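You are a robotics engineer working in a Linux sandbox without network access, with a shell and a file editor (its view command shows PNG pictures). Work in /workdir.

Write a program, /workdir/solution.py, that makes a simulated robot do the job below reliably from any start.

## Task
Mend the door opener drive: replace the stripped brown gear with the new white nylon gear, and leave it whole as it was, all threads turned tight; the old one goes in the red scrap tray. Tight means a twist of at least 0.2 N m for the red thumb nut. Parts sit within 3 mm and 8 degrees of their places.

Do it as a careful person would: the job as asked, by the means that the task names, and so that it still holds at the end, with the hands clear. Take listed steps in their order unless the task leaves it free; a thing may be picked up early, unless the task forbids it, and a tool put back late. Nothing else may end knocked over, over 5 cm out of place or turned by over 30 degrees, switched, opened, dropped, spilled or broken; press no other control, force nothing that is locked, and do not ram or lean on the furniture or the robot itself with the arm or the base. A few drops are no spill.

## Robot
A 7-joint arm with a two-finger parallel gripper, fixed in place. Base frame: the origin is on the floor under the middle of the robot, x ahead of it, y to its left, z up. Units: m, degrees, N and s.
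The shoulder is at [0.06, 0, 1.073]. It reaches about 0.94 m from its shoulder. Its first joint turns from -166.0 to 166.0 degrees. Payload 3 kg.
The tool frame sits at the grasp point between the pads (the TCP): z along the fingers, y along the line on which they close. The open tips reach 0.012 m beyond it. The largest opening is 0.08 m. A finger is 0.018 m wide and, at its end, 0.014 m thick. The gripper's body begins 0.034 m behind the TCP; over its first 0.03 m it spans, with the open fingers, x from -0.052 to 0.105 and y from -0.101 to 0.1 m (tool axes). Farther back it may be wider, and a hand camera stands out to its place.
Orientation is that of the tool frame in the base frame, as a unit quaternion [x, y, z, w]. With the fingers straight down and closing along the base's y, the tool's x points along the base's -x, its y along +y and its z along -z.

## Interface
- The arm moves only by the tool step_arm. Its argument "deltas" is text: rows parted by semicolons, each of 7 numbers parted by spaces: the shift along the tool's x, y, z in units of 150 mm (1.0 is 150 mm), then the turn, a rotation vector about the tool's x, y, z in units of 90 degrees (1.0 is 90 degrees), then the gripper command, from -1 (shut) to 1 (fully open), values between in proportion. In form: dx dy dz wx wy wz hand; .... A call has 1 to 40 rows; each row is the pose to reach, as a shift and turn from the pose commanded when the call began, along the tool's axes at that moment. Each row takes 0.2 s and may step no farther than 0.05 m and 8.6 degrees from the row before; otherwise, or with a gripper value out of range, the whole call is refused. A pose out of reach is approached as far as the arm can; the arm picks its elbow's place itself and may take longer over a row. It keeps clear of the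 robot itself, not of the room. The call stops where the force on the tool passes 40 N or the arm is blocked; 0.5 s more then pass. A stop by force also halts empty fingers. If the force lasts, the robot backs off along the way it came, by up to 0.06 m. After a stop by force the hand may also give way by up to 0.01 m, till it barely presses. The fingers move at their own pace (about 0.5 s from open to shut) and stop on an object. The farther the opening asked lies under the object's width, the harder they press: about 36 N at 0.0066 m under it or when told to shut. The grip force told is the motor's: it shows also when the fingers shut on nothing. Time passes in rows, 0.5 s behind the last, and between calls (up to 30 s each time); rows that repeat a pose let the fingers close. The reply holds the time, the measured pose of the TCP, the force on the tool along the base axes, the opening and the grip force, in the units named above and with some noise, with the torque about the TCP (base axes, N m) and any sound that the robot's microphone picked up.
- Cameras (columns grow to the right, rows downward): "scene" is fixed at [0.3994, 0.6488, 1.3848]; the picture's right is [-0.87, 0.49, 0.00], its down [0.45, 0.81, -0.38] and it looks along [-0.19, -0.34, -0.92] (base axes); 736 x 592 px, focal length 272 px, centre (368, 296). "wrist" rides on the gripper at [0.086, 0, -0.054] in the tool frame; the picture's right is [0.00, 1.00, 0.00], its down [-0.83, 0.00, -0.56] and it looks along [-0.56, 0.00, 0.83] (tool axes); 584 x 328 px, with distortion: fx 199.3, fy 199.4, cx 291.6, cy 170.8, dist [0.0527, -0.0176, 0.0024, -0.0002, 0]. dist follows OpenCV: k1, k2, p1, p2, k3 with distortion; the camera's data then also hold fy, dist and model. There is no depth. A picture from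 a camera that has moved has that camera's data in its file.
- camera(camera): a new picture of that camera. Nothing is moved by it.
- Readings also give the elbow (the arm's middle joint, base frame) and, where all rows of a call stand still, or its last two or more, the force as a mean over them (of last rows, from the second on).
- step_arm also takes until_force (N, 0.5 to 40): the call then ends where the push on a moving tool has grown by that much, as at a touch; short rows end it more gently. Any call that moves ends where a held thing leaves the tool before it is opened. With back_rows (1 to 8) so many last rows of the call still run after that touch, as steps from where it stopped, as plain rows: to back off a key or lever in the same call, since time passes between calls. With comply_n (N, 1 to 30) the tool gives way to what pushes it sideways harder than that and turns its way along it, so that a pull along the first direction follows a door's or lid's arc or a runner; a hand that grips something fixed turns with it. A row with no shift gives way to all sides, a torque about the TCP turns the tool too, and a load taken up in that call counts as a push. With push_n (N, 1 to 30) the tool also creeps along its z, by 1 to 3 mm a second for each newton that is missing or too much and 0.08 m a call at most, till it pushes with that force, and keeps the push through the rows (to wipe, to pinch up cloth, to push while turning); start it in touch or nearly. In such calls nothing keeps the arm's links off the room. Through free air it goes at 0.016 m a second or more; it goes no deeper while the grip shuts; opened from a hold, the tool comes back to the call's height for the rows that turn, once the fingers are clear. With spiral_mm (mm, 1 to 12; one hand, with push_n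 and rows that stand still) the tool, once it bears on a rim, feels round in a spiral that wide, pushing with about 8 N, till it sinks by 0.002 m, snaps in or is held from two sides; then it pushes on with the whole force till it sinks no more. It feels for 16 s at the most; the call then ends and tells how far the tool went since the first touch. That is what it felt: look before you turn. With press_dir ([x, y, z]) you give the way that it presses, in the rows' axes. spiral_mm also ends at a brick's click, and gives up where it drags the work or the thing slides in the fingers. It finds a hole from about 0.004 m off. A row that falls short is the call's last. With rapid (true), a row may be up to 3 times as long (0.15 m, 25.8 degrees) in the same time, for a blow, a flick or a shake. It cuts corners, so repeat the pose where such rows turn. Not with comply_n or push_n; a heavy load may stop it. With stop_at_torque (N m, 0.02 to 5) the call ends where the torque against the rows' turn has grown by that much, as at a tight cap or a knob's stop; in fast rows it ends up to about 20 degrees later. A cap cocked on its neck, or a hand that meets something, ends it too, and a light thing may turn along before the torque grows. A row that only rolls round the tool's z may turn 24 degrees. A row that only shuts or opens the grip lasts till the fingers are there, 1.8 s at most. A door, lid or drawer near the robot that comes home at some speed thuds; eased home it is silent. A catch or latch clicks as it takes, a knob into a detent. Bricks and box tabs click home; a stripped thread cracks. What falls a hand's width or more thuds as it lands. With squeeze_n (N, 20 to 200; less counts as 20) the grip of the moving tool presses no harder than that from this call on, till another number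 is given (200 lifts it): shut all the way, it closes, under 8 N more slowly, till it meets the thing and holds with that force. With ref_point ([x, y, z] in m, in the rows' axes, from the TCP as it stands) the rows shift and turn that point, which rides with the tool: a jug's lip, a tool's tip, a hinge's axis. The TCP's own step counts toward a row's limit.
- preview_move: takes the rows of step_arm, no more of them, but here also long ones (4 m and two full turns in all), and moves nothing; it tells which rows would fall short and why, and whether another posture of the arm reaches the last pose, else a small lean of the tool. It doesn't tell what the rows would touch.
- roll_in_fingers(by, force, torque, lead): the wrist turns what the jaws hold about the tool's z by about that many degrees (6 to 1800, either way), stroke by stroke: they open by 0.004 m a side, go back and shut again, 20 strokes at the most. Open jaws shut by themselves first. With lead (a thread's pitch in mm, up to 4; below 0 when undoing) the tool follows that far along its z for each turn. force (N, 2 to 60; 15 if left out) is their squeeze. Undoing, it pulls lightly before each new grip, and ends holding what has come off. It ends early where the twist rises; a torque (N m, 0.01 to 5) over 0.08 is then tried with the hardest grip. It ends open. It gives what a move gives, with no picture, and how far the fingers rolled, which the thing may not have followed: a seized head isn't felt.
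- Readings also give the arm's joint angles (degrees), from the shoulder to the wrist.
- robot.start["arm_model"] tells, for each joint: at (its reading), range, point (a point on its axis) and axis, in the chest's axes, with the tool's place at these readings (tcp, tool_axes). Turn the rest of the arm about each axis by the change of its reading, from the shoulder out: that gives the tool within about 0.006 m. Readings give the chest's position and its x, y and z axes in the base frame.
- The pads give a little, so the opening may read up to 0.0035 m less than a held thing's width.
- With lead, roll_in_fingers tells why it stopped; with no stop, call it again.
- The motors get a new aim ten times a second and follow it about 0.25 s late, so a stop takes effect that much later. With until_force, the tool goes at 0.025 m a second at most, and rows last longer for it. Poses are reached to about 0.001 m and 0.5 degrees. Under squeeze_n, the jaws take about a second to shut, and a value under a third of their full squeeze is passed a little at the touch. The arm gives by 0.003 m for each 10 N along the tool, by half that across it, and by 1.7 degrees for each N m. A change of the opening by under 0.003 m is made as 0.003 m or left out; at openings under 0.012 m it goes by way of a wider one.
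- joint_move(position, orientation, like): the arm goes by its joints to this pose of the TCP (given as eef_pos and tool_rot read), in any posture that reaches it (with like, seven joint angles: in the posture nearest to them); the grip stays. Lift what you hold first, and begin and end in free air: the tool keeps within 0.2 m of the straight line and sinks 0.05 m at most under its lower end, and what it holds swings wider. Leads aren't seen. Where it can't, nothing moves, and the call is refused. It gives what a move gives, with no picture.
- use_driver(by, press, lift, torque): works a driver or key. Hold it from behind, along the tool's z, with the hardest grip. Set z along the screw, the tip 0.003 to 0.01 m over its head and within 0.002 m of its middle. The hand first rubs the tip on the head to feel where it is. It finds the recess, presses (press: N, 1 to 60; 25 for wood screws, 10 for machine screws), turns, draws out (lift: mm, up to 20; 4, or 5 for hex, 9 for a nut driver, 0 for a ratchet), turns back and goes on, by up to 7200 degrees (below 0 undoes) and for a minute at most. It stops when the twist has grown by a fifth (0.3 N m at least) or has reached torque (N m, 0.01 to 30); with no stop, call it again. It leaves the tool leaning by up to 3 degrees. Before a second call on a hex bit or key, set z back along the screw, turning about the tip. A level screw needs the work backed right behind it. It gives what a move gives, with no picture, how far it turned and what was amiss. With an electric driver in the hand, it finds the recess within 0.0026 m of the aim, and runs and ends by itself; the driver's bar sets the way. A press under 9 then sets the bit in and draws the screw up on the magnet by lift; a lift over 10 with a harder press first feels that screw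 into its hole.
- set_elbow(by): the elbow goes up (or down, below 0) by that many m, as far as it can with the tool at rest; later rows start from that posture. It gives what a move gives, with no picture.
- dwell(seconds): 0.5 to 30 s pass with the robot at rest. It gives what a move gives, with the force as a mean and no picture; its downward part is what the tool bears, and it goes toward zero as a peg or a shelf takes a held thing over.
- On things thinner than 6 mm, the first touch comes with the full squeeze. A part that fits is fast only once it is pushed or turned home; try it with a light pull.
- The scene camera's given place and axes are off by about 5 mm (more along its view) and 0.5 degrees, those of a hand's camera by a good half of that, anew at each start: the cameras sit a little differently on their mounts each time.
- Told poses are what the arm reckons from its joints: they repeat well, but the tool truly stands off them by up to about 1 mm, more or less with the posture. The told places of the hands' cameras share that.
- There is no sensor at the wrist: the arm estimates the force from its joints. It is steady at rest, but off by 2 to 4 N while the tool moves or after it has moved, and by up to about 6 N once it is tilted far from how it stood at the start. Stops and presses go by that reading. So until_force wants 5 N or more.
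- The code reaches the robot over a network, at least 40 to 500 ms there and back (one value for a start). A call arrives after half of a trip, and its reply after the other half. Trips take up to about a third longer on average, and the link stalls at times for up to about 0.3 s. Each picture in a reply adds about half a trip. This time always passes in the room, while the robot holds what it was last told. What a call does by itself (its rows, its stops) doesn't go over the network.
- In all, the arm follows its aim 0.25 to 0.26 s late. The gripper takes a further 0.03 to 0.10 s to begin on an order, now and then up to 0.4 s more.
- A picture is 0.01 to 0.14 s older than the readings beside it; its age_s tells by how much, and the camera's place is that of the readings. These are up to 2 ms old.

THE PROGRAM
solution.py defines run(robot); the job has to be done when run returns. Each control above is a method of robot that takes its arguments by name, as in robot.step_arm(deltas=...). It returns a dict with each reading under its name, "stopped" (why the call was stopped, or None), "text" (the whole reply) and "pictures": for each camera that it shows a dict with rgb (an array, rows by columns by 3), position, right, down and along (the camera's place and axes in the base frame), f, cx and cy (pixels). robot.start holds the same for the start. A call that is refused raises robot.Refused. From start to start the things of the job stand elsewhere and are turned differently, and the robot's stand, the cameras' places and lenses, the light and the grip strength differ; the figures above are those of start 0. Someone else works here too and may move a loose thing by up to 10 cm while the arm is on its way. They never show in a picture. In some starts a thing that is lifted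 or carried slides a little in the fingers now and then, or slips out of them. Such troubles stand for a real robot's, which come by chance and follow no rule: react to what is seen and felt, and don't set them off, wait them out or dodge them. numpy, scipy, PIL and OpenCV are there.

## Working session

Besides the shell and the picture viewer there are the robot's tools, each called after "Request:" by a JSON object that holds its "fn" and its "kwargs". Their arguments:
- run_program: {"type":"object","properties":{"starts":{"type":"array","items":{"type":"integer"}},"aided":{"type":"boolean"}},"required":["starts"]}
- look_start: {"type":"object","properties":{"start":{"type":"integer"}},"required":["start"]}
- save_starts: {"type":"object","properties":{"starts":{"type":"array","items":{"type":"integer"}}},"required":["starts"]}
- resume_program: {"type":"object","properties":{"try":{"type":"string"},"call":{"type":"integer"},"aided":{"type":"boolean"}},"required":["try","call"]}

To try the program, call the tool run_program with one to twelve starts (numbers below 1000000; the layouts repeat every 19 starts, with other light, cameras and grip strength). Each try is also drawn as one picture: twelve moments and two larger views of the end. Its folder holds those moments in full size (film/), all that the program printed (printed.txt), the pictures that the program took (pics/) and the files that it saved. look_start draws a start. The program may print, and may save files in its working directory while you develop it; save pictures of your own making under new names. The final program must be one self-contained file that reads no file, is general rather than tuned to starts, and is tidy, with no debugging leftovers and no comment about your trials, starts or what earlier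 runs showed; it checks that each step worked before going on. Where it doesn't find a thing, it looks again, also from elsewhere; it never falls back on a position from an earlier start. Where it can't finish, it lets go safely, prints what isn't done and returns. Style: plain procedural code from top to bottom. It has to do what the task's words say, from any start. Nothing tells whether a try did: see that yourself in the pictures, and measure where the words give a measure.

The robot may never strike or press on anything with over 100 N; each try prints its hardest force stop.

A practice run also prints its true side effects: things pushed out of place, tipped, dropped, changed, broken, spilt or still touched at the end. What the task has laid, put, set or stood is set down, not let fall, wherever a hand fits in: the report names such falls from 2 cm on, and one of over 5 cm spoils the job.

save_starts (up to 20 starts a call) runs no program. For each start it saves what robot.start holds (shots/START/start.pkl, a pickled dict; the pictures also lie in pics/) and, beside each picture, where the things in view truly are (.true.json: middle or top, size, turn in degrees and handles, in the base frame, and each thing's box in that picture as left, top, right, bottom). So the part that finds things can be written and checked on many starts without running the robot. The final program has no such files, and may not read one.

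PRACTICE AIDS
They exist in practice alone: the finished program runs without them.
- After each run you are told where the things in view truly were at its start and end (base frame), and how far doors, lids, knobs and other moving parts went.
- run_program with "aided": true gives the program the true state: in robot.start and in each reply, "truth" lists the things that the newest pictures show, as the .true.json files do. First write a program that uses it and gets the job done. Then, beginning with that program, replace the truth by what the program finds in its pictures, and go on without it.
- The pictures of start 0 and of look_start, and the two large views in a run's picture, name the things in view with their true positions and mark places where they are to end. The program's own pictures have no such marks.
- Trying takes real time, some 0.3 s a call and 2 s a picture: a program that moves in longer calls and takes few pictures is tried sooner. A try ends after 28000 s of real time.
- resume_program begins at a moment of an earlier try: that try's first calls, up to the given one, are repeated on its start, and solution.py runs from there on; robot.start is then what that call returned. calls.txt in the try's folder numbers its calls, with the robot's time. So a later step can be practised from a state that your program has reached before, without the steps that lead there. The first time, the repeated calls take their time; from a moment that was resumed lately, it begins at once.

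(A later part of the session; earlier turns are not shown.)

```bash
cd /workdir && ls && ls dev runs && cat dev/p1_shapes.py
```

```text
dev
pics
runs
shots
solution.py
start0
dev:
build.py
bundle.py
cal.pkl
cal2.pkl
collect.py
crop.py
d.py
dims.py
exp.py
fake.py
fing.py
lg.py
lib0.py
mont.py
one.py
p1_shapes.py
p2_vision.py
p3_motion.py
p4_job.py
p9_debug.py
parts.py
parts2.py
show.py
sol.py
t1.py
t2.py
t3.py
t4.py
t5.py
v.py
x

runs:
002_start0
003_start0
004_start0
005_start0
006_start0
007_start0
008_start0
009_start0
010_start0
011_start1
011_start10
011_start11
011_start12
011_start2
011_start3
011_start4
011_start5
011_start6
011_start7
011_start8
011_start9
012_start13
012_start14
012_start15
012_start16
012_start17
012_start18
012_start19
013_start1
013_start2
014_start2
015_start1
016_start1
"""Replaces the stripped gear of the door opener drive.

Every thing has a small model of solids and edges. The edges are fitted to the hand camera's
pictures to find and check the things, and the solids keep the hand clear of them.
"""
import functools
import itertools

import cv2
import numpy as np
from scipy.spatial.transform import Rotation

MM = 0.001
SHOULDER = np.array([0.06, 0.0, 1.073])
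BENCH_HEIGHT = 0.74     # for the first search; then it is measured at the drive
CAMERA_IN_TOOL = np.array([[0, -0.82709, -0.56207, 0.0867], [1, 0, 0, -0.00035],
                           [0, -0.56207, 0.82709, -0.0537], [0, 0, 0, 1]])
THREAD_PITCH = 1.25     # mm
NUT_TORQUE = 0.32       # N m
SEEN = 0.22             # the least support from a picture's edges for a thing to count as seen
LEANS = (0, 10, -10, 20, -20, 26, 32, 38)

arm = {}        # the latest readings, the opening asked for, and the camera's true mounting
things = {}     # name: (holder, pose in the holder's frame); held by bench, drive, tray or hand
bench = {}      # its height, and a picture of all of it


# Poses

def frame(x, y, z, yaw=0.0):
    return motion([x, y, z, 0, 0, yaw])


def motion(six):
    """The pose for a shift and a rotation vector in degrees."""
    pose = np.eye(4)
    pose[:3, :3] = Rotation.from_rotvec(six[3:], degrees=True).as_matrix()
    pose[:3, 3] = six[:3]
    return pose


def difference(a, b):
    """The shift and rotation vector that lead from pose a to pose b, in a's axes."""
    step = np.linalg.inv(a) @ b
    return np.r_[step[:3, 3], Rotation.from_matrix(step[:3, :3]).as_rotvec(degrees=True)]


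def apply(pose, points):
    return np.asarray(points, float) @ pose[:3, :3].T + pose[:3, 3]


def yaw_of(pose):
    return np.degrees(np.arctan2(pose[1, 0], pose[0, 0]))


def wrap(angle, period=360.0):
    return (angle + period / 2) % period - period / 2


def azimuth(point):
    return np.degrees(np.arctan2(point[1] - SHOULDER[1], point[0] - SHOULDER[0]))


def raised(pose, height):
    return frame(0, 0, height) @ pose


def turned(pose, yaw):
    """The pose turned about the vertical through its own origin."""
    return frame(*pose[:3, 3], yaw) @ frame(*-pose[:3, 3]) @ pose


def tool_pose(point, yaw, lean=0.0):
    """Fingers down and the camera's side toward yaw; a lean tips the fingers that way."""
    return frame(*point, yaw) @ motion([0, 0, 0, 0, -lean, 0]) @ np.diag([1.0, -1, -1, 1])


def grid(radius, step):
    ticks = np.arange(-int(radius / step), int(radius / step) + 1) * step
    return np.array([[x, y, 0] for x in ticks for y in ticks])


# Models, in mm. An edge is a row of points, each with its direction.

def line(start, end, spacing=3.0):
    start, end = np.array(start, float), np.array(end, float)
    length = np.linalg.norm(end - start)
    count = int(np.ceil(length / spacing))
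    return [[*(start + (end - start) * (i + 0.5) / count) * MM, *(end - start) / length]
            for i in range(count)]


def loop(corners, z, spacing=3.0):
    return [row for a, b in zip(corners, corners[1:] + corners[:1])
            for row in line([*a, z], [*b, z], spacing)]


def circle(diameter, z, x=0.0):
    turns = np.linspace(0, 2 * np.pi, max(16, int(1.5 * diameter)), endpoint=False)
    return [[(x + diameter / 2 * np.cos(a)) * MM, diameter / 2 * np.sin(a) * MM, z * MM,
             -np.sin(a), np.cos(a), 0] for a in turns]


def rectangle(length, width, z, corner=0.0, spacing=3.0):
    corners = [[sx * (length / 2 - corner) + corner * np.cos(a),
                sy * (width / 2 - corner) + corner * np.sin(a)]
               for k, (sx, sy) in enumerate([(1, 1), (-1, 1), (-1, -1), (1, -1)])
               for a in np.radians(90 * k + np.linspace(0, 90, 7 if corner else 1))]
    return loop(corners, z, spacing)


def teeth(count, root, tip, z, phase=0.0, foot=2.15, head=1.0):
    corners = [[radius * np.cos(a) - side * np.sin(a), radius * np.sin(a) + side * np.cos(a)]
               for a in np.radians(phase + np.arange(count) * 360 / count)
               for radius, side in ((root, -foot), (tip, -head), (tip, head), (root, foot))]
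    return loop(corners, z, 4.0)


def box(length, width, low, high, x=0.0, corner=0.0):
    return np.array([x, length / 2, width / 2, corner, low, high]) * MM


def drum(diameter, low, high, x=0.0):
    return box(diameter, diameter, low, high, x, diameter / 2)


def solid_points(solid):
    """Points round the bottom and the top of a solid."""
    x, a, b, corner, low, high = solid / MM
    rows = [row for z in (low, high) for row in rectangle(2 * a + 0.1, 2 * b + 0.1, z, corner, 10)]
    return np.array(rows)[:, :3] + [x * MM, 0, 0]


def model(colour, pitch, solids, edges, **handling):
    """pitch is the turn after which the thing looks the same, 0 if it is round."""
    return dict(colour=colour, pitch=pitch, solids=np.array(solids), edges=np.array(edges),
                hulls=[solid_points(solid) for solid in solids], **handling)


def gear_model(colour):
    return model(colour, 36, [drum(54, 0, 12), drum(29, 12, 28.3)],
                 teeth(20, 22.2, 27.6, 12, 9) + teeth(10, 9.5, 14.8, 28.3) + circle(8.2, 28.3),
                 seat=(-12, 72), grip=28, width=27.5, jaws=44, turn=-36, free=54)


def nut_model(x):
    return model('red', 0, [drum(27.5, 0, 18)], circle(27.5, 18) + circle(8.4, 18),
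                 seat=(x, 124), grip=15, width=27, jaws=42, turn=-90, free=20)


# Handling: seat (along the drive, up), grip height, width when held, jaws' opening beside the
# part, the tool's turn against the drive, and the lift that frees the part from its pins.
MODELS = {
    'drive': model(
        'grey', 360,
        [box(212, 84, 0, 68.6), box(252, 120, 0, 5.9), drum(16, 68, 112, 89),
         drum(16, 68, 112, -89), drum(8, 112, 137, 89), drum(8, 112, 137, -89),
         drum(8, 68, 120, -12), drum(8, 68, 115, 26), drum(16, 68, 86.8, 26)],
        rectangle(211.6, 83.9, 68.6) + circle(8, 120, -12) + circle(8, 115, 26)
        + circle(8, 137, 88.7) + circle(8, 137, -88.7) + circle(16, 86.8, 26)
        + [row for row in rectangle(251.6, 119.6, 5.9) if abs(row[0]) > 0.108]),
    'pinion': model(
        'grey', 36, [drum(29, 0, 13)], teeth(10, 9.7, 14.9, 13) + circle(8, 15),
        seat=(-50, 72), grip=30, jaws=44, turn=-90),
    'brown gear': gear_model('brown'),
    'white gear': gear_model('white'),
    'collar': model(
        'brass', 0, [drum(18, 0, 10.7)], circle(18, 10.7) + circle(8.8, 10.7) + circle(18, 0.5),
        seat=(-12, 100.3), grip=13.5, width=17, jaws=34, turn=-36, free=26),
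    'output gear': model(
        'grey', 18,
        [drum(54, 0, 12.3), drum(23.4, 12, 23), drum(17.7, 23, 42), drum(12, 42, 53)],
        teeth(20, 21.9, 27.2, 12.3, 9) + circle(23.4, 23) + circle(17.7, 42) + circle(12.1, 53),
        seat=(26, 87), grip=39, width=17.3, jaws=36, turn=0, free=35),
    'bridge': model(
        'grey', 360, [box(208, 36, 0, 12.3, corner=12)],
        rectangle(207.9, 36.1, 12.3, 12) + circle(8.5, 12.3, -12) + circle(18.5, 12.3, 26)
        + circle(9, 12.3, 89) + circle(9, 12.3, -89),
        seat=(0, 112), grip=13.3, width=36, jaws=52, turn=0, free=35),
    'motor-side nut': nut_model(-89),
    'output-side nut': nut_model(89),
    'sprocket': model(
        'grey', 360 / 11, [drum(43, 0, 3.7), drum(24, 3, 18)],
        teeth(11, 14.8, 21.8, 3.7, 0, 3.0, 1.4) + circle(24, 18) + circle(12.1, 18),
        seat=(26, 130), grip=18.5, width=23.5, jaws=40, turn=-90, free=22),
    'tray': model(
        'red', 180, [box(128, 98, 0, 29, corner=6)],
        rectangle(128.4, 97.7, 29, 6.5) + rectangle(128.4, 98.4, 1, 6.5),
        hollow=np.array([box(122, 92, 4, 99, corner=3)]), grip=90, jaws=80),
    'leaflet': model(
        'white', 360, [box(420, 324, -3, 0)], rectangle(420, 324, 0, spacing=8.0)),
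}
NUTS = ('motor-side nut', 'output-side nut')
LEAFLET_STANCE = motion([0, 0, 0.133, 55, 0, 0])
COVERING = ('sprocket', *NUTS, 'bridge', 'output gear', 'collar')      # from the top down
GEARS = ('brown gear', 'white gear')


def pad_edges(opening):
    """The edges of the two finger pads, in the tool's frame."""
    rows = []
    for side in (1, -1):
        y = side * opening / MM / 2
        rows += line([7.4, y + side * 10.1, -3], [7.4, y + side * 10.1, 9], 1.5)
        rows += line([5.4, y + side * 8.45, -4.85], [-7, y + side * 8.45, -4.85], 1.5)
        rows += line([7.4, y + side * 1.5, 10.95], [7.4, y + side * 9, 10.95], 1.5)
        rows += line([-9, y + side * 1.5, -4.85], [-9, y + side * 7.5, -4.85], 1.5)
    return np.array(rows)


def finger_sections(opening, side):
    """The corners of three cross sections of a finger, from its tip up, in the tool's frame."""
    sections = ((12, 8.5, 0, 14), (-5, 9, 0, 15), (-34, 11, 8, 36))
    return np.array([[[sx * x, side * (opening / MM / 2 + y), z] for sx in (1, -1) for y in ys]
                     for z, x, *ys in sections]) * MM


@functools.lru_cache
def hand_points(opening):
    """Points on the fingers, the hand's body, its camera and the wrist, in the tool's frame."""
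    points = []
    for side in (1, -1):
        tip, pad, root = finger_sections(opening, side)
        for section in [tip, (tip + pad) / 2, *np.linspace(pad, root, 5)]:
            points += [*section, *(section + section[[1, 3, 0, 2]]) / 2]
    for z, step in ((-0.034, 0.01), (-0.08, 0.02)):
        points += [[x, y, z] for x in np.arange(-0.052, 0.0381, step)
                   for y in np.arange(-0.1, 0.101, step)]
        points += [[x, y, z] for x in np.arange(0.045, 0.1051, step)
                   for y in np.arange(-0.04, 0.041, step)]
    points += [[0.06 * np.cos(a), 0.06 * np.sin(a), z]
               for a in np.arange(12) * np.pi / 6 for z in (-0.12, -0.16, -0.2)]
    return np.array(points)


def solid_distance(solids, points):
    x, a, b, corner, low, high = solids.T
    px, py, pz = (points[..., axis, None] for axis in range(3))
    dx, dy = np.abs(px - x) - a + corner, np.abs(py) - b + corner
    side = np.hypot(np.maximum(dx, 0), np.maximum(dy, 0)) + np.minimum(np.maximum(dx, dy), 0)
    side, dz = side - corner, np.maximum(low - pz, pz - high)
    outside = np.hypot(np.maximum(side, 0), np.maximum(dz, 0))
    return (outside + np.minimum(np.maximum(side, dz), 0)).min(-1)


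def distance(name, pose, points):
    """The signed distance from each point to a thing."""
    shape, local = MODELS[name], apply(np.linalg.inv(pose), points)
    outer = solid_distance(shape['solids'], local)
    return np.maximum(outer, -solid_distance(shape['hollow'], local)) if 'hollow' in shape else outer


# Where things are

def holder_pose(holder):
    if holder == 'bench':
        return np.eye(4)
    return arm['pose'] if holder == 'hand' else pose_of(holder)


def pose_of(name):
    holder, pose = things[name]
    return holder_pose(holder) @ pose


def record(name, holder, pose):
    things[name] = (holder, np.linalg.inv(holder_pose(holder)) @ pose)


def held_by(holder):
    return [name for name in things if things[name][0] == holder]


def others(name):
    """The things at rest, but for this one."""
    return [other for other in things if other != name and things[other][0] != 'hand']


def seat_pose(name, turn=0.0):
    along, height = MODELS[name]['seat']
    return pose_of('drive') @ frame(along * MM, 0, height * MM, turn)


def record_drive(pose):
    """Notes the drive as it is found, with all its parts on."""
    record('drive', 'bench', pose)
    for name in ('pinion', 'brown gear', *COVERING):
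        record(name, 'drive', seat_pose(name))


def front_yaw():
    """The direction square to the drive that points to the robot's side."""
    drive = pose_of('drive')
    inward = azimuth(drive[:3, 3]) + 180
    return inward + wrap(yaw_of(drive) - 90 - inward, 180)
```

```bash
cd /workdir && cat dev/p2_vision.py
```

```text
# Seeing

def make_view(picture):
    axes = np.column_stack([picture['right'], picture['down'], picture['along']])
    camera = frame(*picture['position'])
    camera[:3, :3] = Rotation.from_matrix(axes).as_matrix()
    view = dict(picture, camera=camera, tool=camera @ np.linalg.inv(CAMERA_IN_TOOL))
    view['soft'] = cv2.GaussianBlur(np.sqrt(np.float32(picture['rgb']) + 10), (0, 0), 0.7)

    # Edge strength with its direction as a doubled angle, so that dark and bright sides count alike
    gx, gy = (cv2.Sobel(view['soft'], cv2.CV_32F, *order) / 8 for order in ((1, 0), (0, 1)))
    xx, yy, xy = (gx * gx).sum(2), (gy * gy).sum(2), (gx * gy).sum(2)
    field = np.dstack([xx - yy, 2 * xy]) / (xx + yy + 0.06)[..., None]
    view['field'] = cv2.GaussianBlur(field, (0, 0), 0.8)

    free = np.ones(field.shape[:2], np.float32)
    for side in (1, -1):
        sections = project(view, apply(view['tool'], finger_sections(arm['opening'], side)))
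        blank_out(free, sections[:2])
        blank_out(free, sections[1:])
    view['free'] = cv2.erode(free, np.ones((7, 7)), borderValue=0)
    return view


def blank_out(mask, pixels):
    corners = np.int32(np.clip(pixels.reshape(-1, 2), -3000, 3000).round())
    cv2.fillConvexPoly(mask, cv2.convexHull(corners), 0)


def project(view, points, mount=None):
    camera = view['camera'] @ (arm['mount'] if mount is None else mount)
    local = apply(np.linalg.inv(camera), points)
    depth = np.maximum(local[..., 2], 1e-3)
    x, y = local[..., 0] / depth, local[..., 1] / depth
    k1, k2, p1, p2, k3 = view['dist']
    r2 = np.minimum(x * x + y * y, 3.5)
    gain = 1 + r2 * (k1 + r2 * (k2 + r2 * k3))
    column = view['f'] * (x * gain + 2 * p1 * x * y + p2 * (r2 + 2 * x * x)) + view['cx']
    row = view['fy'] * (y * gain + 2 * p2 * x * y + p1 * (r2 + 2 * y * y)) + view['cy']
    return np.stack([column, row], -1)


def sample(image, pixels):
    places = np.float32(pixels).reshape(-1, pixels.shape[-2], 2)
    values = cv2.remap(image, places, None, cv2.INTER_LINEAR)
    return values.reshape(pixels.shape[:-1] + image.shape[2:])


def placed(pose, edges):
    return np.hstack([apply(pose, edges[:, :3]), edges[:, 3:] @ pose[:3, :3].T])


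def edge_pixels(view, edges, shifts=0.0):
    """The pixels of edge points, and the unit normals there."""
    pixels = project(view, edges[:, :3] + shifts)
    along = project(view, edges[:, :3] + shifts + 1e-4 * edges[:, 3:]) - pixels
    along /= np.linalg.norm(along, axis=-1, keepdims=True) + 1e-12
    return pixels, np.stack([along[..., 1], -along[..., 0]], -1)


def support(view, edges, shifts=0.0):
    """How well the picture shows these edges: about 0 for not at all, and 1 at best."""
    pixels, normals = edge_pixels(view, edges, shifts)
    field, nx, ny = sample(view['field'], pixels), normals[..., 0], normals[..., 1]
    return (field[..., 0] * (nx * nx - ny * ny) + field[..., 1] * 2 * nx * ny).mean(-1)


def edge_offsets(view, pixels, normals, reach):
    """How many pixels along each normal the picture's edge lies, and a weight for each."""
    steps = np.arange(-reach - 1, reach + 1.01, 0.5)
    profile = sample(view['soft'], pixels[:, None] + normals[:, None] * steps[:, None])
    slope = np.linalg.norm(profile[:, 2:] - profile[:, :-2], axis=2)
    left, middle, right = slope[:, :-2], slope[:, 1:-1], slope[:, 2:]
    peaks = np.where((middle >= left) & (middle > right), middle, 0)
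    nearness = np.exp(-0.5 * (steps[2:-2] / reach) ** 2)
    best = np.arange(len(pixels)), (np.sqrt(peaks) * nearness).argmax(1)
    bend = np.maximum(2 * middle[best] - left[best] - right[best], 1e-6)
    offsets = steps[2:-2][best[1]] + np.clip(0.25 * (right[best] - left[best]) / bend, -0.5, 0.5)
    return offsets, np.minimum(peaks[best] / 0.8, 1) / np.sqrt(1 + (4 * offsets / reach) ** 2)


def visible_edges(view, name, pose):
    """The edges of a thing at this pose that nothing hides, in its own frame."""
    scene = {other: pose_of(other) for other in others(name)}
    scene.update({other: view['tool'] @ things[other][1] for other in held_by('hand')})
    scene[name] = pose
    edges = MODELS[name]['edges']
    if name == 'drive':
        for other in held_by('drive'):
            scene[other] = pose @ things[other][1]
            if other == 'bridge' or other in NUTS:
                edges = np.vstack([edges, placed(things[other][1], MODELS[other]['edges'])])
    points = apply(pose, edges[:, :3])
    seen = sample(view['free'], project(view, points)) > 0.99
    rays = (view['camera'] @ arm['mount'])[:3, 3] - points
    lengths = np.linalg.norm(rays, axis=1, keepdims=True)
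    steps = np.minimum(np.r_[0.002:0.02:0.002, 0.02:0.25:0.004] / lengths, 1)
    paths = points[:, None] + rays[:, None] * steps[..., None]
    for other, other_pose in scene.items():
        seen[seen] = distance(other, other_pose, paths[seen]).min(1) > 0.0001
    return edges[seen]


def refine(view, edges, pose, freedom, calibrate=False):
    """Fits a pose to the picture's edges; to calibrate, also the camera's mounting."""
    mount, pads = arm['mount'], placed(view['tool'], pad_edges(arm['opening']))[:99 * calibrate]
    spread = np.r_[freedom, np.array([0.003] * 3 + [0.35] * 3) * calibrate] + 1e-9
    change = np.zeros(12)
    for reach in (3, 2, 2, 1.5, 1.5, 1.5):
        current = np.vstack([placed(pose @ motion(change[:6]), edges), pads])
        pixels, normals = edge_pixels(view, current)
        offsets, weights = edge_offsets(view, pixels, normals, reach)
        columns = []
        for trial in change + 1e-3 * np.diag(spread):
            points = np.vstack([apply(pose @ motion(trial[:6]), edges[:, :3]), pads[:, :3]])
            moved = project(view, points, mount @ motion(trial[6:])) - pixels
            columns.append(1e3 * (moved * normals).sum(1) * weights)
        slopes = np.array(columns)
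        change += spread * np.linalg.solve(slopes @ slopes.T + np.eye(12),
                                           slopes @ (offsets * weights) - change / spread)
        arm['mount'] = mount @ motion(change[6:]) if calibrate else mount
    return pose @ motion(change[:6])


def track(view, name, guess, radius, turn=None, rise=0.0007):
    """The pose of a thing within radius and turn of a guess, and the picture's support for it.

    With no radius, the thing is taken to be on a pin, and is looked for up to rise higher.
    """
    edges = visible_edges(view, name, guess)
    if len(edges) < 12:
        return guess, 0.0
    pitch = MODELS[name]['pitch']
    turn = (pitch / 2 if pitch < 90 else 3.0) if turn is None else turn
    step = max(np.linalg.norm(guess[:3, 3] - view['camera'][:3, 3]) / view['f'], radius / 14)
    size = np.linalg.norm(edges[:, :2], axis=1).max()
    yaws = np.linspace(-turn, turn, 2 * int(np.ceil(np.radians(turn) * size / step)) + 1)
    shifts = grid(radius, step) if radius else np.outer(np.arange(-0.002, rise, step), [0, 0, 1])
    poses, few = [turned(guess, yaw) for yaw in yaws], edges[::1 + len(edges) // 120]
    scores = np.array([support(view, placed(pose, few), shifts[:, None]) for pose in poses])
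    which, where = np.unravel_index(scores.argmax(), scores.shape)
    pose = frame(*shifts[where]) @ poses[which]
    edges = visible_edges(view, name, pose)
    if len(edges) < 12:
        return guess, 0.0
    play = 0.003 if radius else 0.0001
    pose = refine(view, edges, pose, [play, play, min(rise, 0.003), 0, 0, 3.0 * (pitch > 0)])
    return pose, support(view, placed(pose, edges))


def colour_map(view, colour):
    """How much each pixel has of a colour, from 0 to 1, judged against the bench's wood."""
    logs = np.log(cv2.GaussianBlur(np.float32(view['rgb']), (0, 0), 0.8) + 8)
    red, blue, light = logs[..., 0] - logs[..., 1], logs[..., 2] - logs[..., 1], logs[..., 1]
    wood = (red - blue > 0.35) & (red < 0.5)
    if wood.any():
        red, blue, light = (channel - np.median(channel[wood]) for channel in (red, blue, light))
    relief = cv2.GaussianBlur(np.linalg.norm(view['field'], axis=2), (0, 0), 2)
    grey = blue - red - 0.33
    amount = {'red': red - 0.4, 'grey': grey, 'white': np.minimum(grey, light + 0.1),
              'brass': -blue - 0.2, 'brown': np.minimum(relief - 0.35, -grey),
              'wood': np.minimum(0.4 - red, 0.07 - grey)}[colour]
    return np.clip(0.5 + 4 * amount, 0, 1) * view['free']


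def patches(view, name, guess, radius, turn, least):
    """Poses near a guess where a thing's colour fills its outline, each with how well it does."""
    _, a, b, corner, _, top = MODELS[name]['solids'][0] / MM
    step, rim = max(min(b / 3, 10) * MM, radius / 80), min(b / 2.5, 12)
    inner, outer = (np.array(rectangle(2 * (a + d), 2 * (b + d), top, 0.9 * (b + d) * (corner == b),
                                       max(a, 36) / 6))[:, :3] for d in (-rim, 1.5 * rim))
    yaws = np.arange(-turn, turn, np.degrees(step / (a * MM))) if a > b else [0.0]
    poses, shifts = [turned(guess, yaw) for yaw in yaws], grid(radius, step)
    unknown = np.ones_like(view['free'])
    for other in others(name):
        for hull in MODELS[other]['hulls']:
            blank_out(unknown, project(view, apply(pose_of(other), hull)))
    tint = colour_map(view, MODELS[name]['colour']) * unknown
    clutter = np.maximum(tint, 0.6 * (1 - colour_map(view, 'wood')))
    inside, outside = (tint - 0.5) * view['free'], (0.5 - clutter) * view['free'] * unknown
    scores = np.array([sample(inside, project(view, apply(pose, inner) + shifts[:, None])).mean(1)
                       + sample(outside, project(view, apply(pose, outer) + shifts[:, None])).mean(1)
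                       for pose in poses])
    found = []
    while len(found) < 4 and scores.max() > least:
        which, where = np.unravel_index(scores.argmax(), scores.shape)
        found.append((frame(*shifts[where]) @ poses[which], scores.max()))
        scores[:, np.linalg.norm(shifts - shifts[where], axis=1) < 1.5 * b * MM] = -1
    return found


def hunt(view, name, guess, radius, turn=90, least=0.35):
    """Where a thing may be on the bench, likeliest first, by its colour and then by its edges."""
    found = []
    for patch, fill in patches(view, name, guess, radius, turn, least):
        pose, score = track(view, name, patch, 0.015, 6 if MODELS[name]['pitch'] > 90 else None)
        debug('hunt', name, pose[:2, 3], 'fill %.2f edges %.2f' % (fill, score))  #D
        found.append((fill + score, pose if score > 0.25 else patch))
    return [pose for _, pose in sorted(found, key=lambda entry: -entry[0])]


def spot_drive(view):
    """Finds the drive by its two red nuts and then by its edges. False if it is not in view."""
    along, height = np.array(MODELS[NUTS[1]]['seat']) * MM
    guess = frame(*view['tool'][:2, 3], bench['height'] + height)
    nuts = [pose[:3, 3] for pose, _ in patches(view, NUTS[0], guess, 0.45, 0, 0.35)]
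    for a, b in itertools.combinations(nuts, 2):
        if abs(np.linalg.norm(b - a) - 2 * along) < 0.015:
            yaw = np.degrees(np.arctan2(b[1] - a[1], b[0] - a[0]))
            record_drive(frame(*(a + b)[:2] / 2, bench['height'], yaw))
            pose, score = track(view, 'drive', pose_of('drive'), 0.01)
            debug('drive?', pose[:2, 3], 'edges %.2f' % score)  #D
            if score > 0.3:
                record_drive(pose)
                return True
            things.clear()
    return False


def align_camera(view):
    """Corrects the camera's place on its mount from where it sees the finger pads."""
    pads, axes = placed(view['tool'], pad_edges(arm['opening'])), view['camera'][:3, :3]
    shifts = np.vstack([grid(0.01, 0.0005) + [0, 0, z] for z in np.arange(-0.01, 0.011, 0.002)])
    arm['mount'] = frame(*shifts[support(view, pads, -(shifts @ axes.T)[:, None]).argmax()])
    refine(view, np.empty((0, 6)), np.eye(4), np.zeros(6), calibrate=True)
    return support(view, pads)
```

```bash
cd /workdir && cat dev/p3_motion.py
```

```text
# Moving

def note(reply):
    pose = frame(*reply['eef_pos'])
    pose[:3, :3] = Rotation.from_quat(reply['tool_rot']).as_matrix()
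    arm.update(pose=pose, opening=reply['opening'])
    trace(reply)  #D
    return reply['stopped']


def look(robot):
    view = make_view(robot.camera(camera='wrist')['pictures']['wrist'])
    view = make_view(snap(robot)['pictures']['wrist'])  #D!
    return view


def to_polar(tool):
    """A pose of the tool as radius, azimuth, height, lean about x and y, and the wrist's twist."""
    axis = np.cross([0, 0, -1], tool[:3, 2])
    sine = np.linalg.norm(axis) + 1e-12
    lean = axis / sine * np.degrees(np.arctan2(sine, -tool[2, 2]))
    bearing = azimuth(tool[:3, 3])
    twist = 45 + wrap(yaw_of(motion([0, 0, 0, *-lean]) @ tool) - bearing - 225)
    return np.array([np.linalg.norm((tool[:3, 3] - SHOULDER)[:2]), bearing, tool[2, 3], *lean[:2],
                     twist])


def from_polar(radius, bearing, height, lean_x=0.0, lean_y=0.0, twist=0.0):
    x, y, _ = apply(frame(*SHOULDER, bearing), [radius, 0, 0])
    return motion([x, y, height, lean_x, lean_y, 0]) @ tool_pose([0, 0, 0], bearing + twist + 180)


def path(start, goal, step):
    """The poses from start to goal, round the robot and within the wrist's range."""
    a, b = to_polar(start), to_polar(goal)
    change = b - a
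    length = np.linalg.norm([change[0], max(a[0], b[0]) * np.radians(change[1]), change[2]])
    angle = np.linalg.norm([change[1] + change[5], *change[3:5]])
    count = int(max(length / step, angle / 7.5)) + 1
    return [from_polar(*(a + change * (k + 1) / count)) for k in range(count)]


def send(robot, poses, **options):
    """Sends poses as rows of one call, and tells why it stopped, if it did."""
    rows = [[*step[:3] / 0.15, *step[3:] / 90, np.clip(arm['jaws'] / 0.04 - 1, -1, 1)]
            for step in (difference(arm['pose'], pose) for pose in poses)]
    deltas = '; '.join(' '.join('%.5f' % value for value in row) for row in rows)
    arm['options'] = (len(rows), options)  #D
    return note(robot.step_arm(deltas=deltas, **options))


def move(robot, goal, step=0.04):
    """Moves through free air."""
    for _ in range(3):
        poses = path(arm['pose'], goal, step)
        for first in range(0, len(poses), 20):
            part = poses[first:first + 20]
            stopped = send(robot, part + part[-1:])
            if stopped:
                raise RuntimeError('a move was stopped: %s' % stopped)
        if np.linalg.norm((arm['pose'] - goal)[:3, 3]) < 0.0025:
            return
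    raise RuntimeError('the arm did not reach its aim')


def feel(robot, goal, force, step=0.002):
    """Moves slowly until the tool meets this force; tells whether it did."""
    poses = path(arm['pose'], goal, step)
    for first in range(0, len(poses), 39):
        part = poses[first:first + 39]
        if send(robot, part + part[-1:], until_force=force):
            return True
    return False


def set_jaws(robot, opening):
    if abs(opening - arm['jaws']) > 0.001:
        arm['jaws'] = opening
        send(robot, [arm['pose']])


def clearance(tool, opening, name=None, floor=0.0):
    """The least distance from the hand and its load to the things, and to a floor over the bench.

    The named thing is left out. Without a floor, the fingers and the load may touch the bench.
    """
    hand = hand_points(round(opening, 3))
    load = [apply(things[part][1], hull) for part in held_by('hand')
            for hull in MODELS[part]['hulls']]
    points = apply(tool, np.vstack([hand, *load]))
    lowest = (points if floor else apply(tool, hand[hand[:, 2] < -0.03]))[:, 2].min()
    return min([lowest - bench['height'] - floor]
               + [distance(other, pose_of(other), points).min() for other in others(name)])


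def clear_of_all(tool):
    return clearance(tool, max(arm['opening'], arm['jaws']), floor=0.035) > 0.014


def travel(robot, goal):
    """Goes up, across and down, as low as clears everything."""
    start = arm['pose']
    for height in np.arange(min(start[2, 3], goal[2, 3]), 1.25, 0.01):
        ends = [raised(pose, max(height - pose[2, 3], 0)) for pose in (start, goal)]
        if all(clear_of_all(pose) for pose in [ends[0], *path(*ends, 0.015)]):
            break
    else:
        raise RuntimeError('there is no free way for the hand')
    for waypoint in [*ends, goal]:
        rest = difference(arm['pose'], waypoint)
        if np.linalg.norm(rest[:3]) > 0.003 or np.linalg.norm(rest[3:]) > 1:
            move(robot, waypoint)


def hover(robot, tool, height):
    """Travels to at least this height over a pose, where the hand is clear of everything."""
    while height < 0.3 and not clear_of_all(raised(tool, height)):
        height += 0.005
    travel(robot, raised(tool, height))


# Choosing grips and places

def effort(tool):
    """How awkward a pose is for the arm; infinite where it is out of reach."""
    _, _, _, lean_x, lean_y, twist = to_polar(tool)
    flange = tool[:3, 3] - 0.2065 * tool[:3, 2] - SHOULDER
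    stretch = np.hypot(flange @ tool[:3, 2], np.linalg.norm(np.cross(flange, tool[:3, 2])) - 0.088)
    if not (0.3 < stretch < 0.712 and -100 < twist < 190):
        return np.inf
    lean = np.hypot(lean_x, lean_y)
    return lean + 20 * (lean > 1) + 1000 * max(stretch - 0.695, 0) + abs(twist - 20) / 20


def easiest(tools, name):
    """Of these poses for the hand at a thing, the easiest that leaves room for the open jaws."""
    tools = sorted((tool for tool in tools if effort(tool) < np.inf), key=effort)
    for margin in (0.01, 0.003):
        for tool in tools:
            if clearance(tool, MODELS[name]['jaws'] * MM, name) > margin:
                return tool
    raise RuntimeError('the hand cannot get at the %s' % name)


def square_grip(name):
    """The tool's pose in the frame of a part that it holds squarely."""
    return tool_pose([0, 0, MODELS[name]['grip'] * MM], 0)


def seat_turn(name, phase):
    """The turn nearest to the one that suits the hand at which a part's teeth have this phase."""
    turn, pitch = MODELS[name]['turn'], MODELS[name]['pitch']
    return turn + wrap(phase - turn, pitch) if pitch else turn


def grip_pose(name):
    """How to take hold of a thing where it is; the hand leans only if it has to."""
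    holder, local = things[name]
    pose, shape = pose_of(name), MODELS[name]
    if holder == 'drive':
        return turned(pose, seat_turn(name, yaw_of(local)) - yaw_of(local)) @ square_grip(name)
    tools = []
    for lean in LEANS:
        spacing = 6 if lean or name == 'tray' else shape['pitch'] or 15
        pads = pose[:3, 3] + [0, 0, (shape['grip'] - 3 + 0.1 * abs(lean)) * MM]
        tools += [tool_pose(pads, yaw_of(pose) + yaw, lean) @ frame(0, 0, -0.003)
                  for yaw in np.arange(0, 359, 180 if name == 'bridge' else spacing)]
    return easiest(tools, name)


def release_pose(name, part):
    """The tool's pose at which the held part has this pose."""
    return part @ np.linalg.inv(things[name][1])


def free_place(name):
    """The tool's pose that stands the held part on the nearest bare piece of the bench."""
    shape, view = MODELS[name], bench['view']
    _, a, b, corner, _, _ = shape['solids'][0] / MM
    patch = np.array([row[:3] for margin in (-b / 2, 4, 20)
                      for row in rectangle(2 * (a + margin), 2 * (b + margin), 0, 0, 10)])
    wood, footprint = colour_map(view, 'wood'), shape['hulls'][0]
    gaps = {other: 2.3 * shape['solids'][-1, 5] if other == 'white gear' else 0.03
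            for other in others(name)}
    points = grid(0.5, 0.015) + [*pose_of('drive')[:2, 3], bench['height']]
    points = points[sample(wood, project(view, points)[None])[0] > 0.5]
    for other, gap in gaps.items():
        points = points[distance(other, pose_of(other), points) > gap + b * MM]
    for point in sorted(points, key=lambda point: np.linalg.norm(point - pose_of(name)[:3, 3])):
        for turn in (0, 90, -90, 30, -30, 60, -60, 180):
            part = frame(*point, front_yaw() + turn)
            tools = [release_pose(name, part), part @ square_grip(name)]
            if (effort(tools[0]) < np.inf and effort(tools[1]) < 10
                    and sample(wood, project(view, apply(part, patch))[None]).min() > 0.4
                    and all(distance(other, pose_of(other), apply(part, footprint)).min() > gap
                            for other, gap in gaps.items())
                    and all(clearance(tool, shape['jaws'] * MM) > 0.014 for tool in tools)):
                return tools[0]
    raise RuntimeError('there is no free place for the %s' % name)


def tray_place(name):
    """The tool's pose that stands the held part in the tray, on its rim if the hand must lean."""
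    tray, tools = pose_of('tray'), []
    for x, y in sorted(itertools.product((0, 0.02, -0.02), (0, 0.007, -0.007)), key=np.linalg.norm):
        for yaw, lean in itertools.product(range(0, 360, 15), LEANS):
            part = tray @ frame(x, y, 0.004, yaw) @ motion([0, 0, 0, 0, -lean, 0])
            low = apply(part, MODELS[name]['hulls'][0])[:, 2].min()
            tools.append(release_pose(name, raised(part, part[2, 3] - low)))
    return easiest([raised(tool, 0.011) for tool in tools], name)
```

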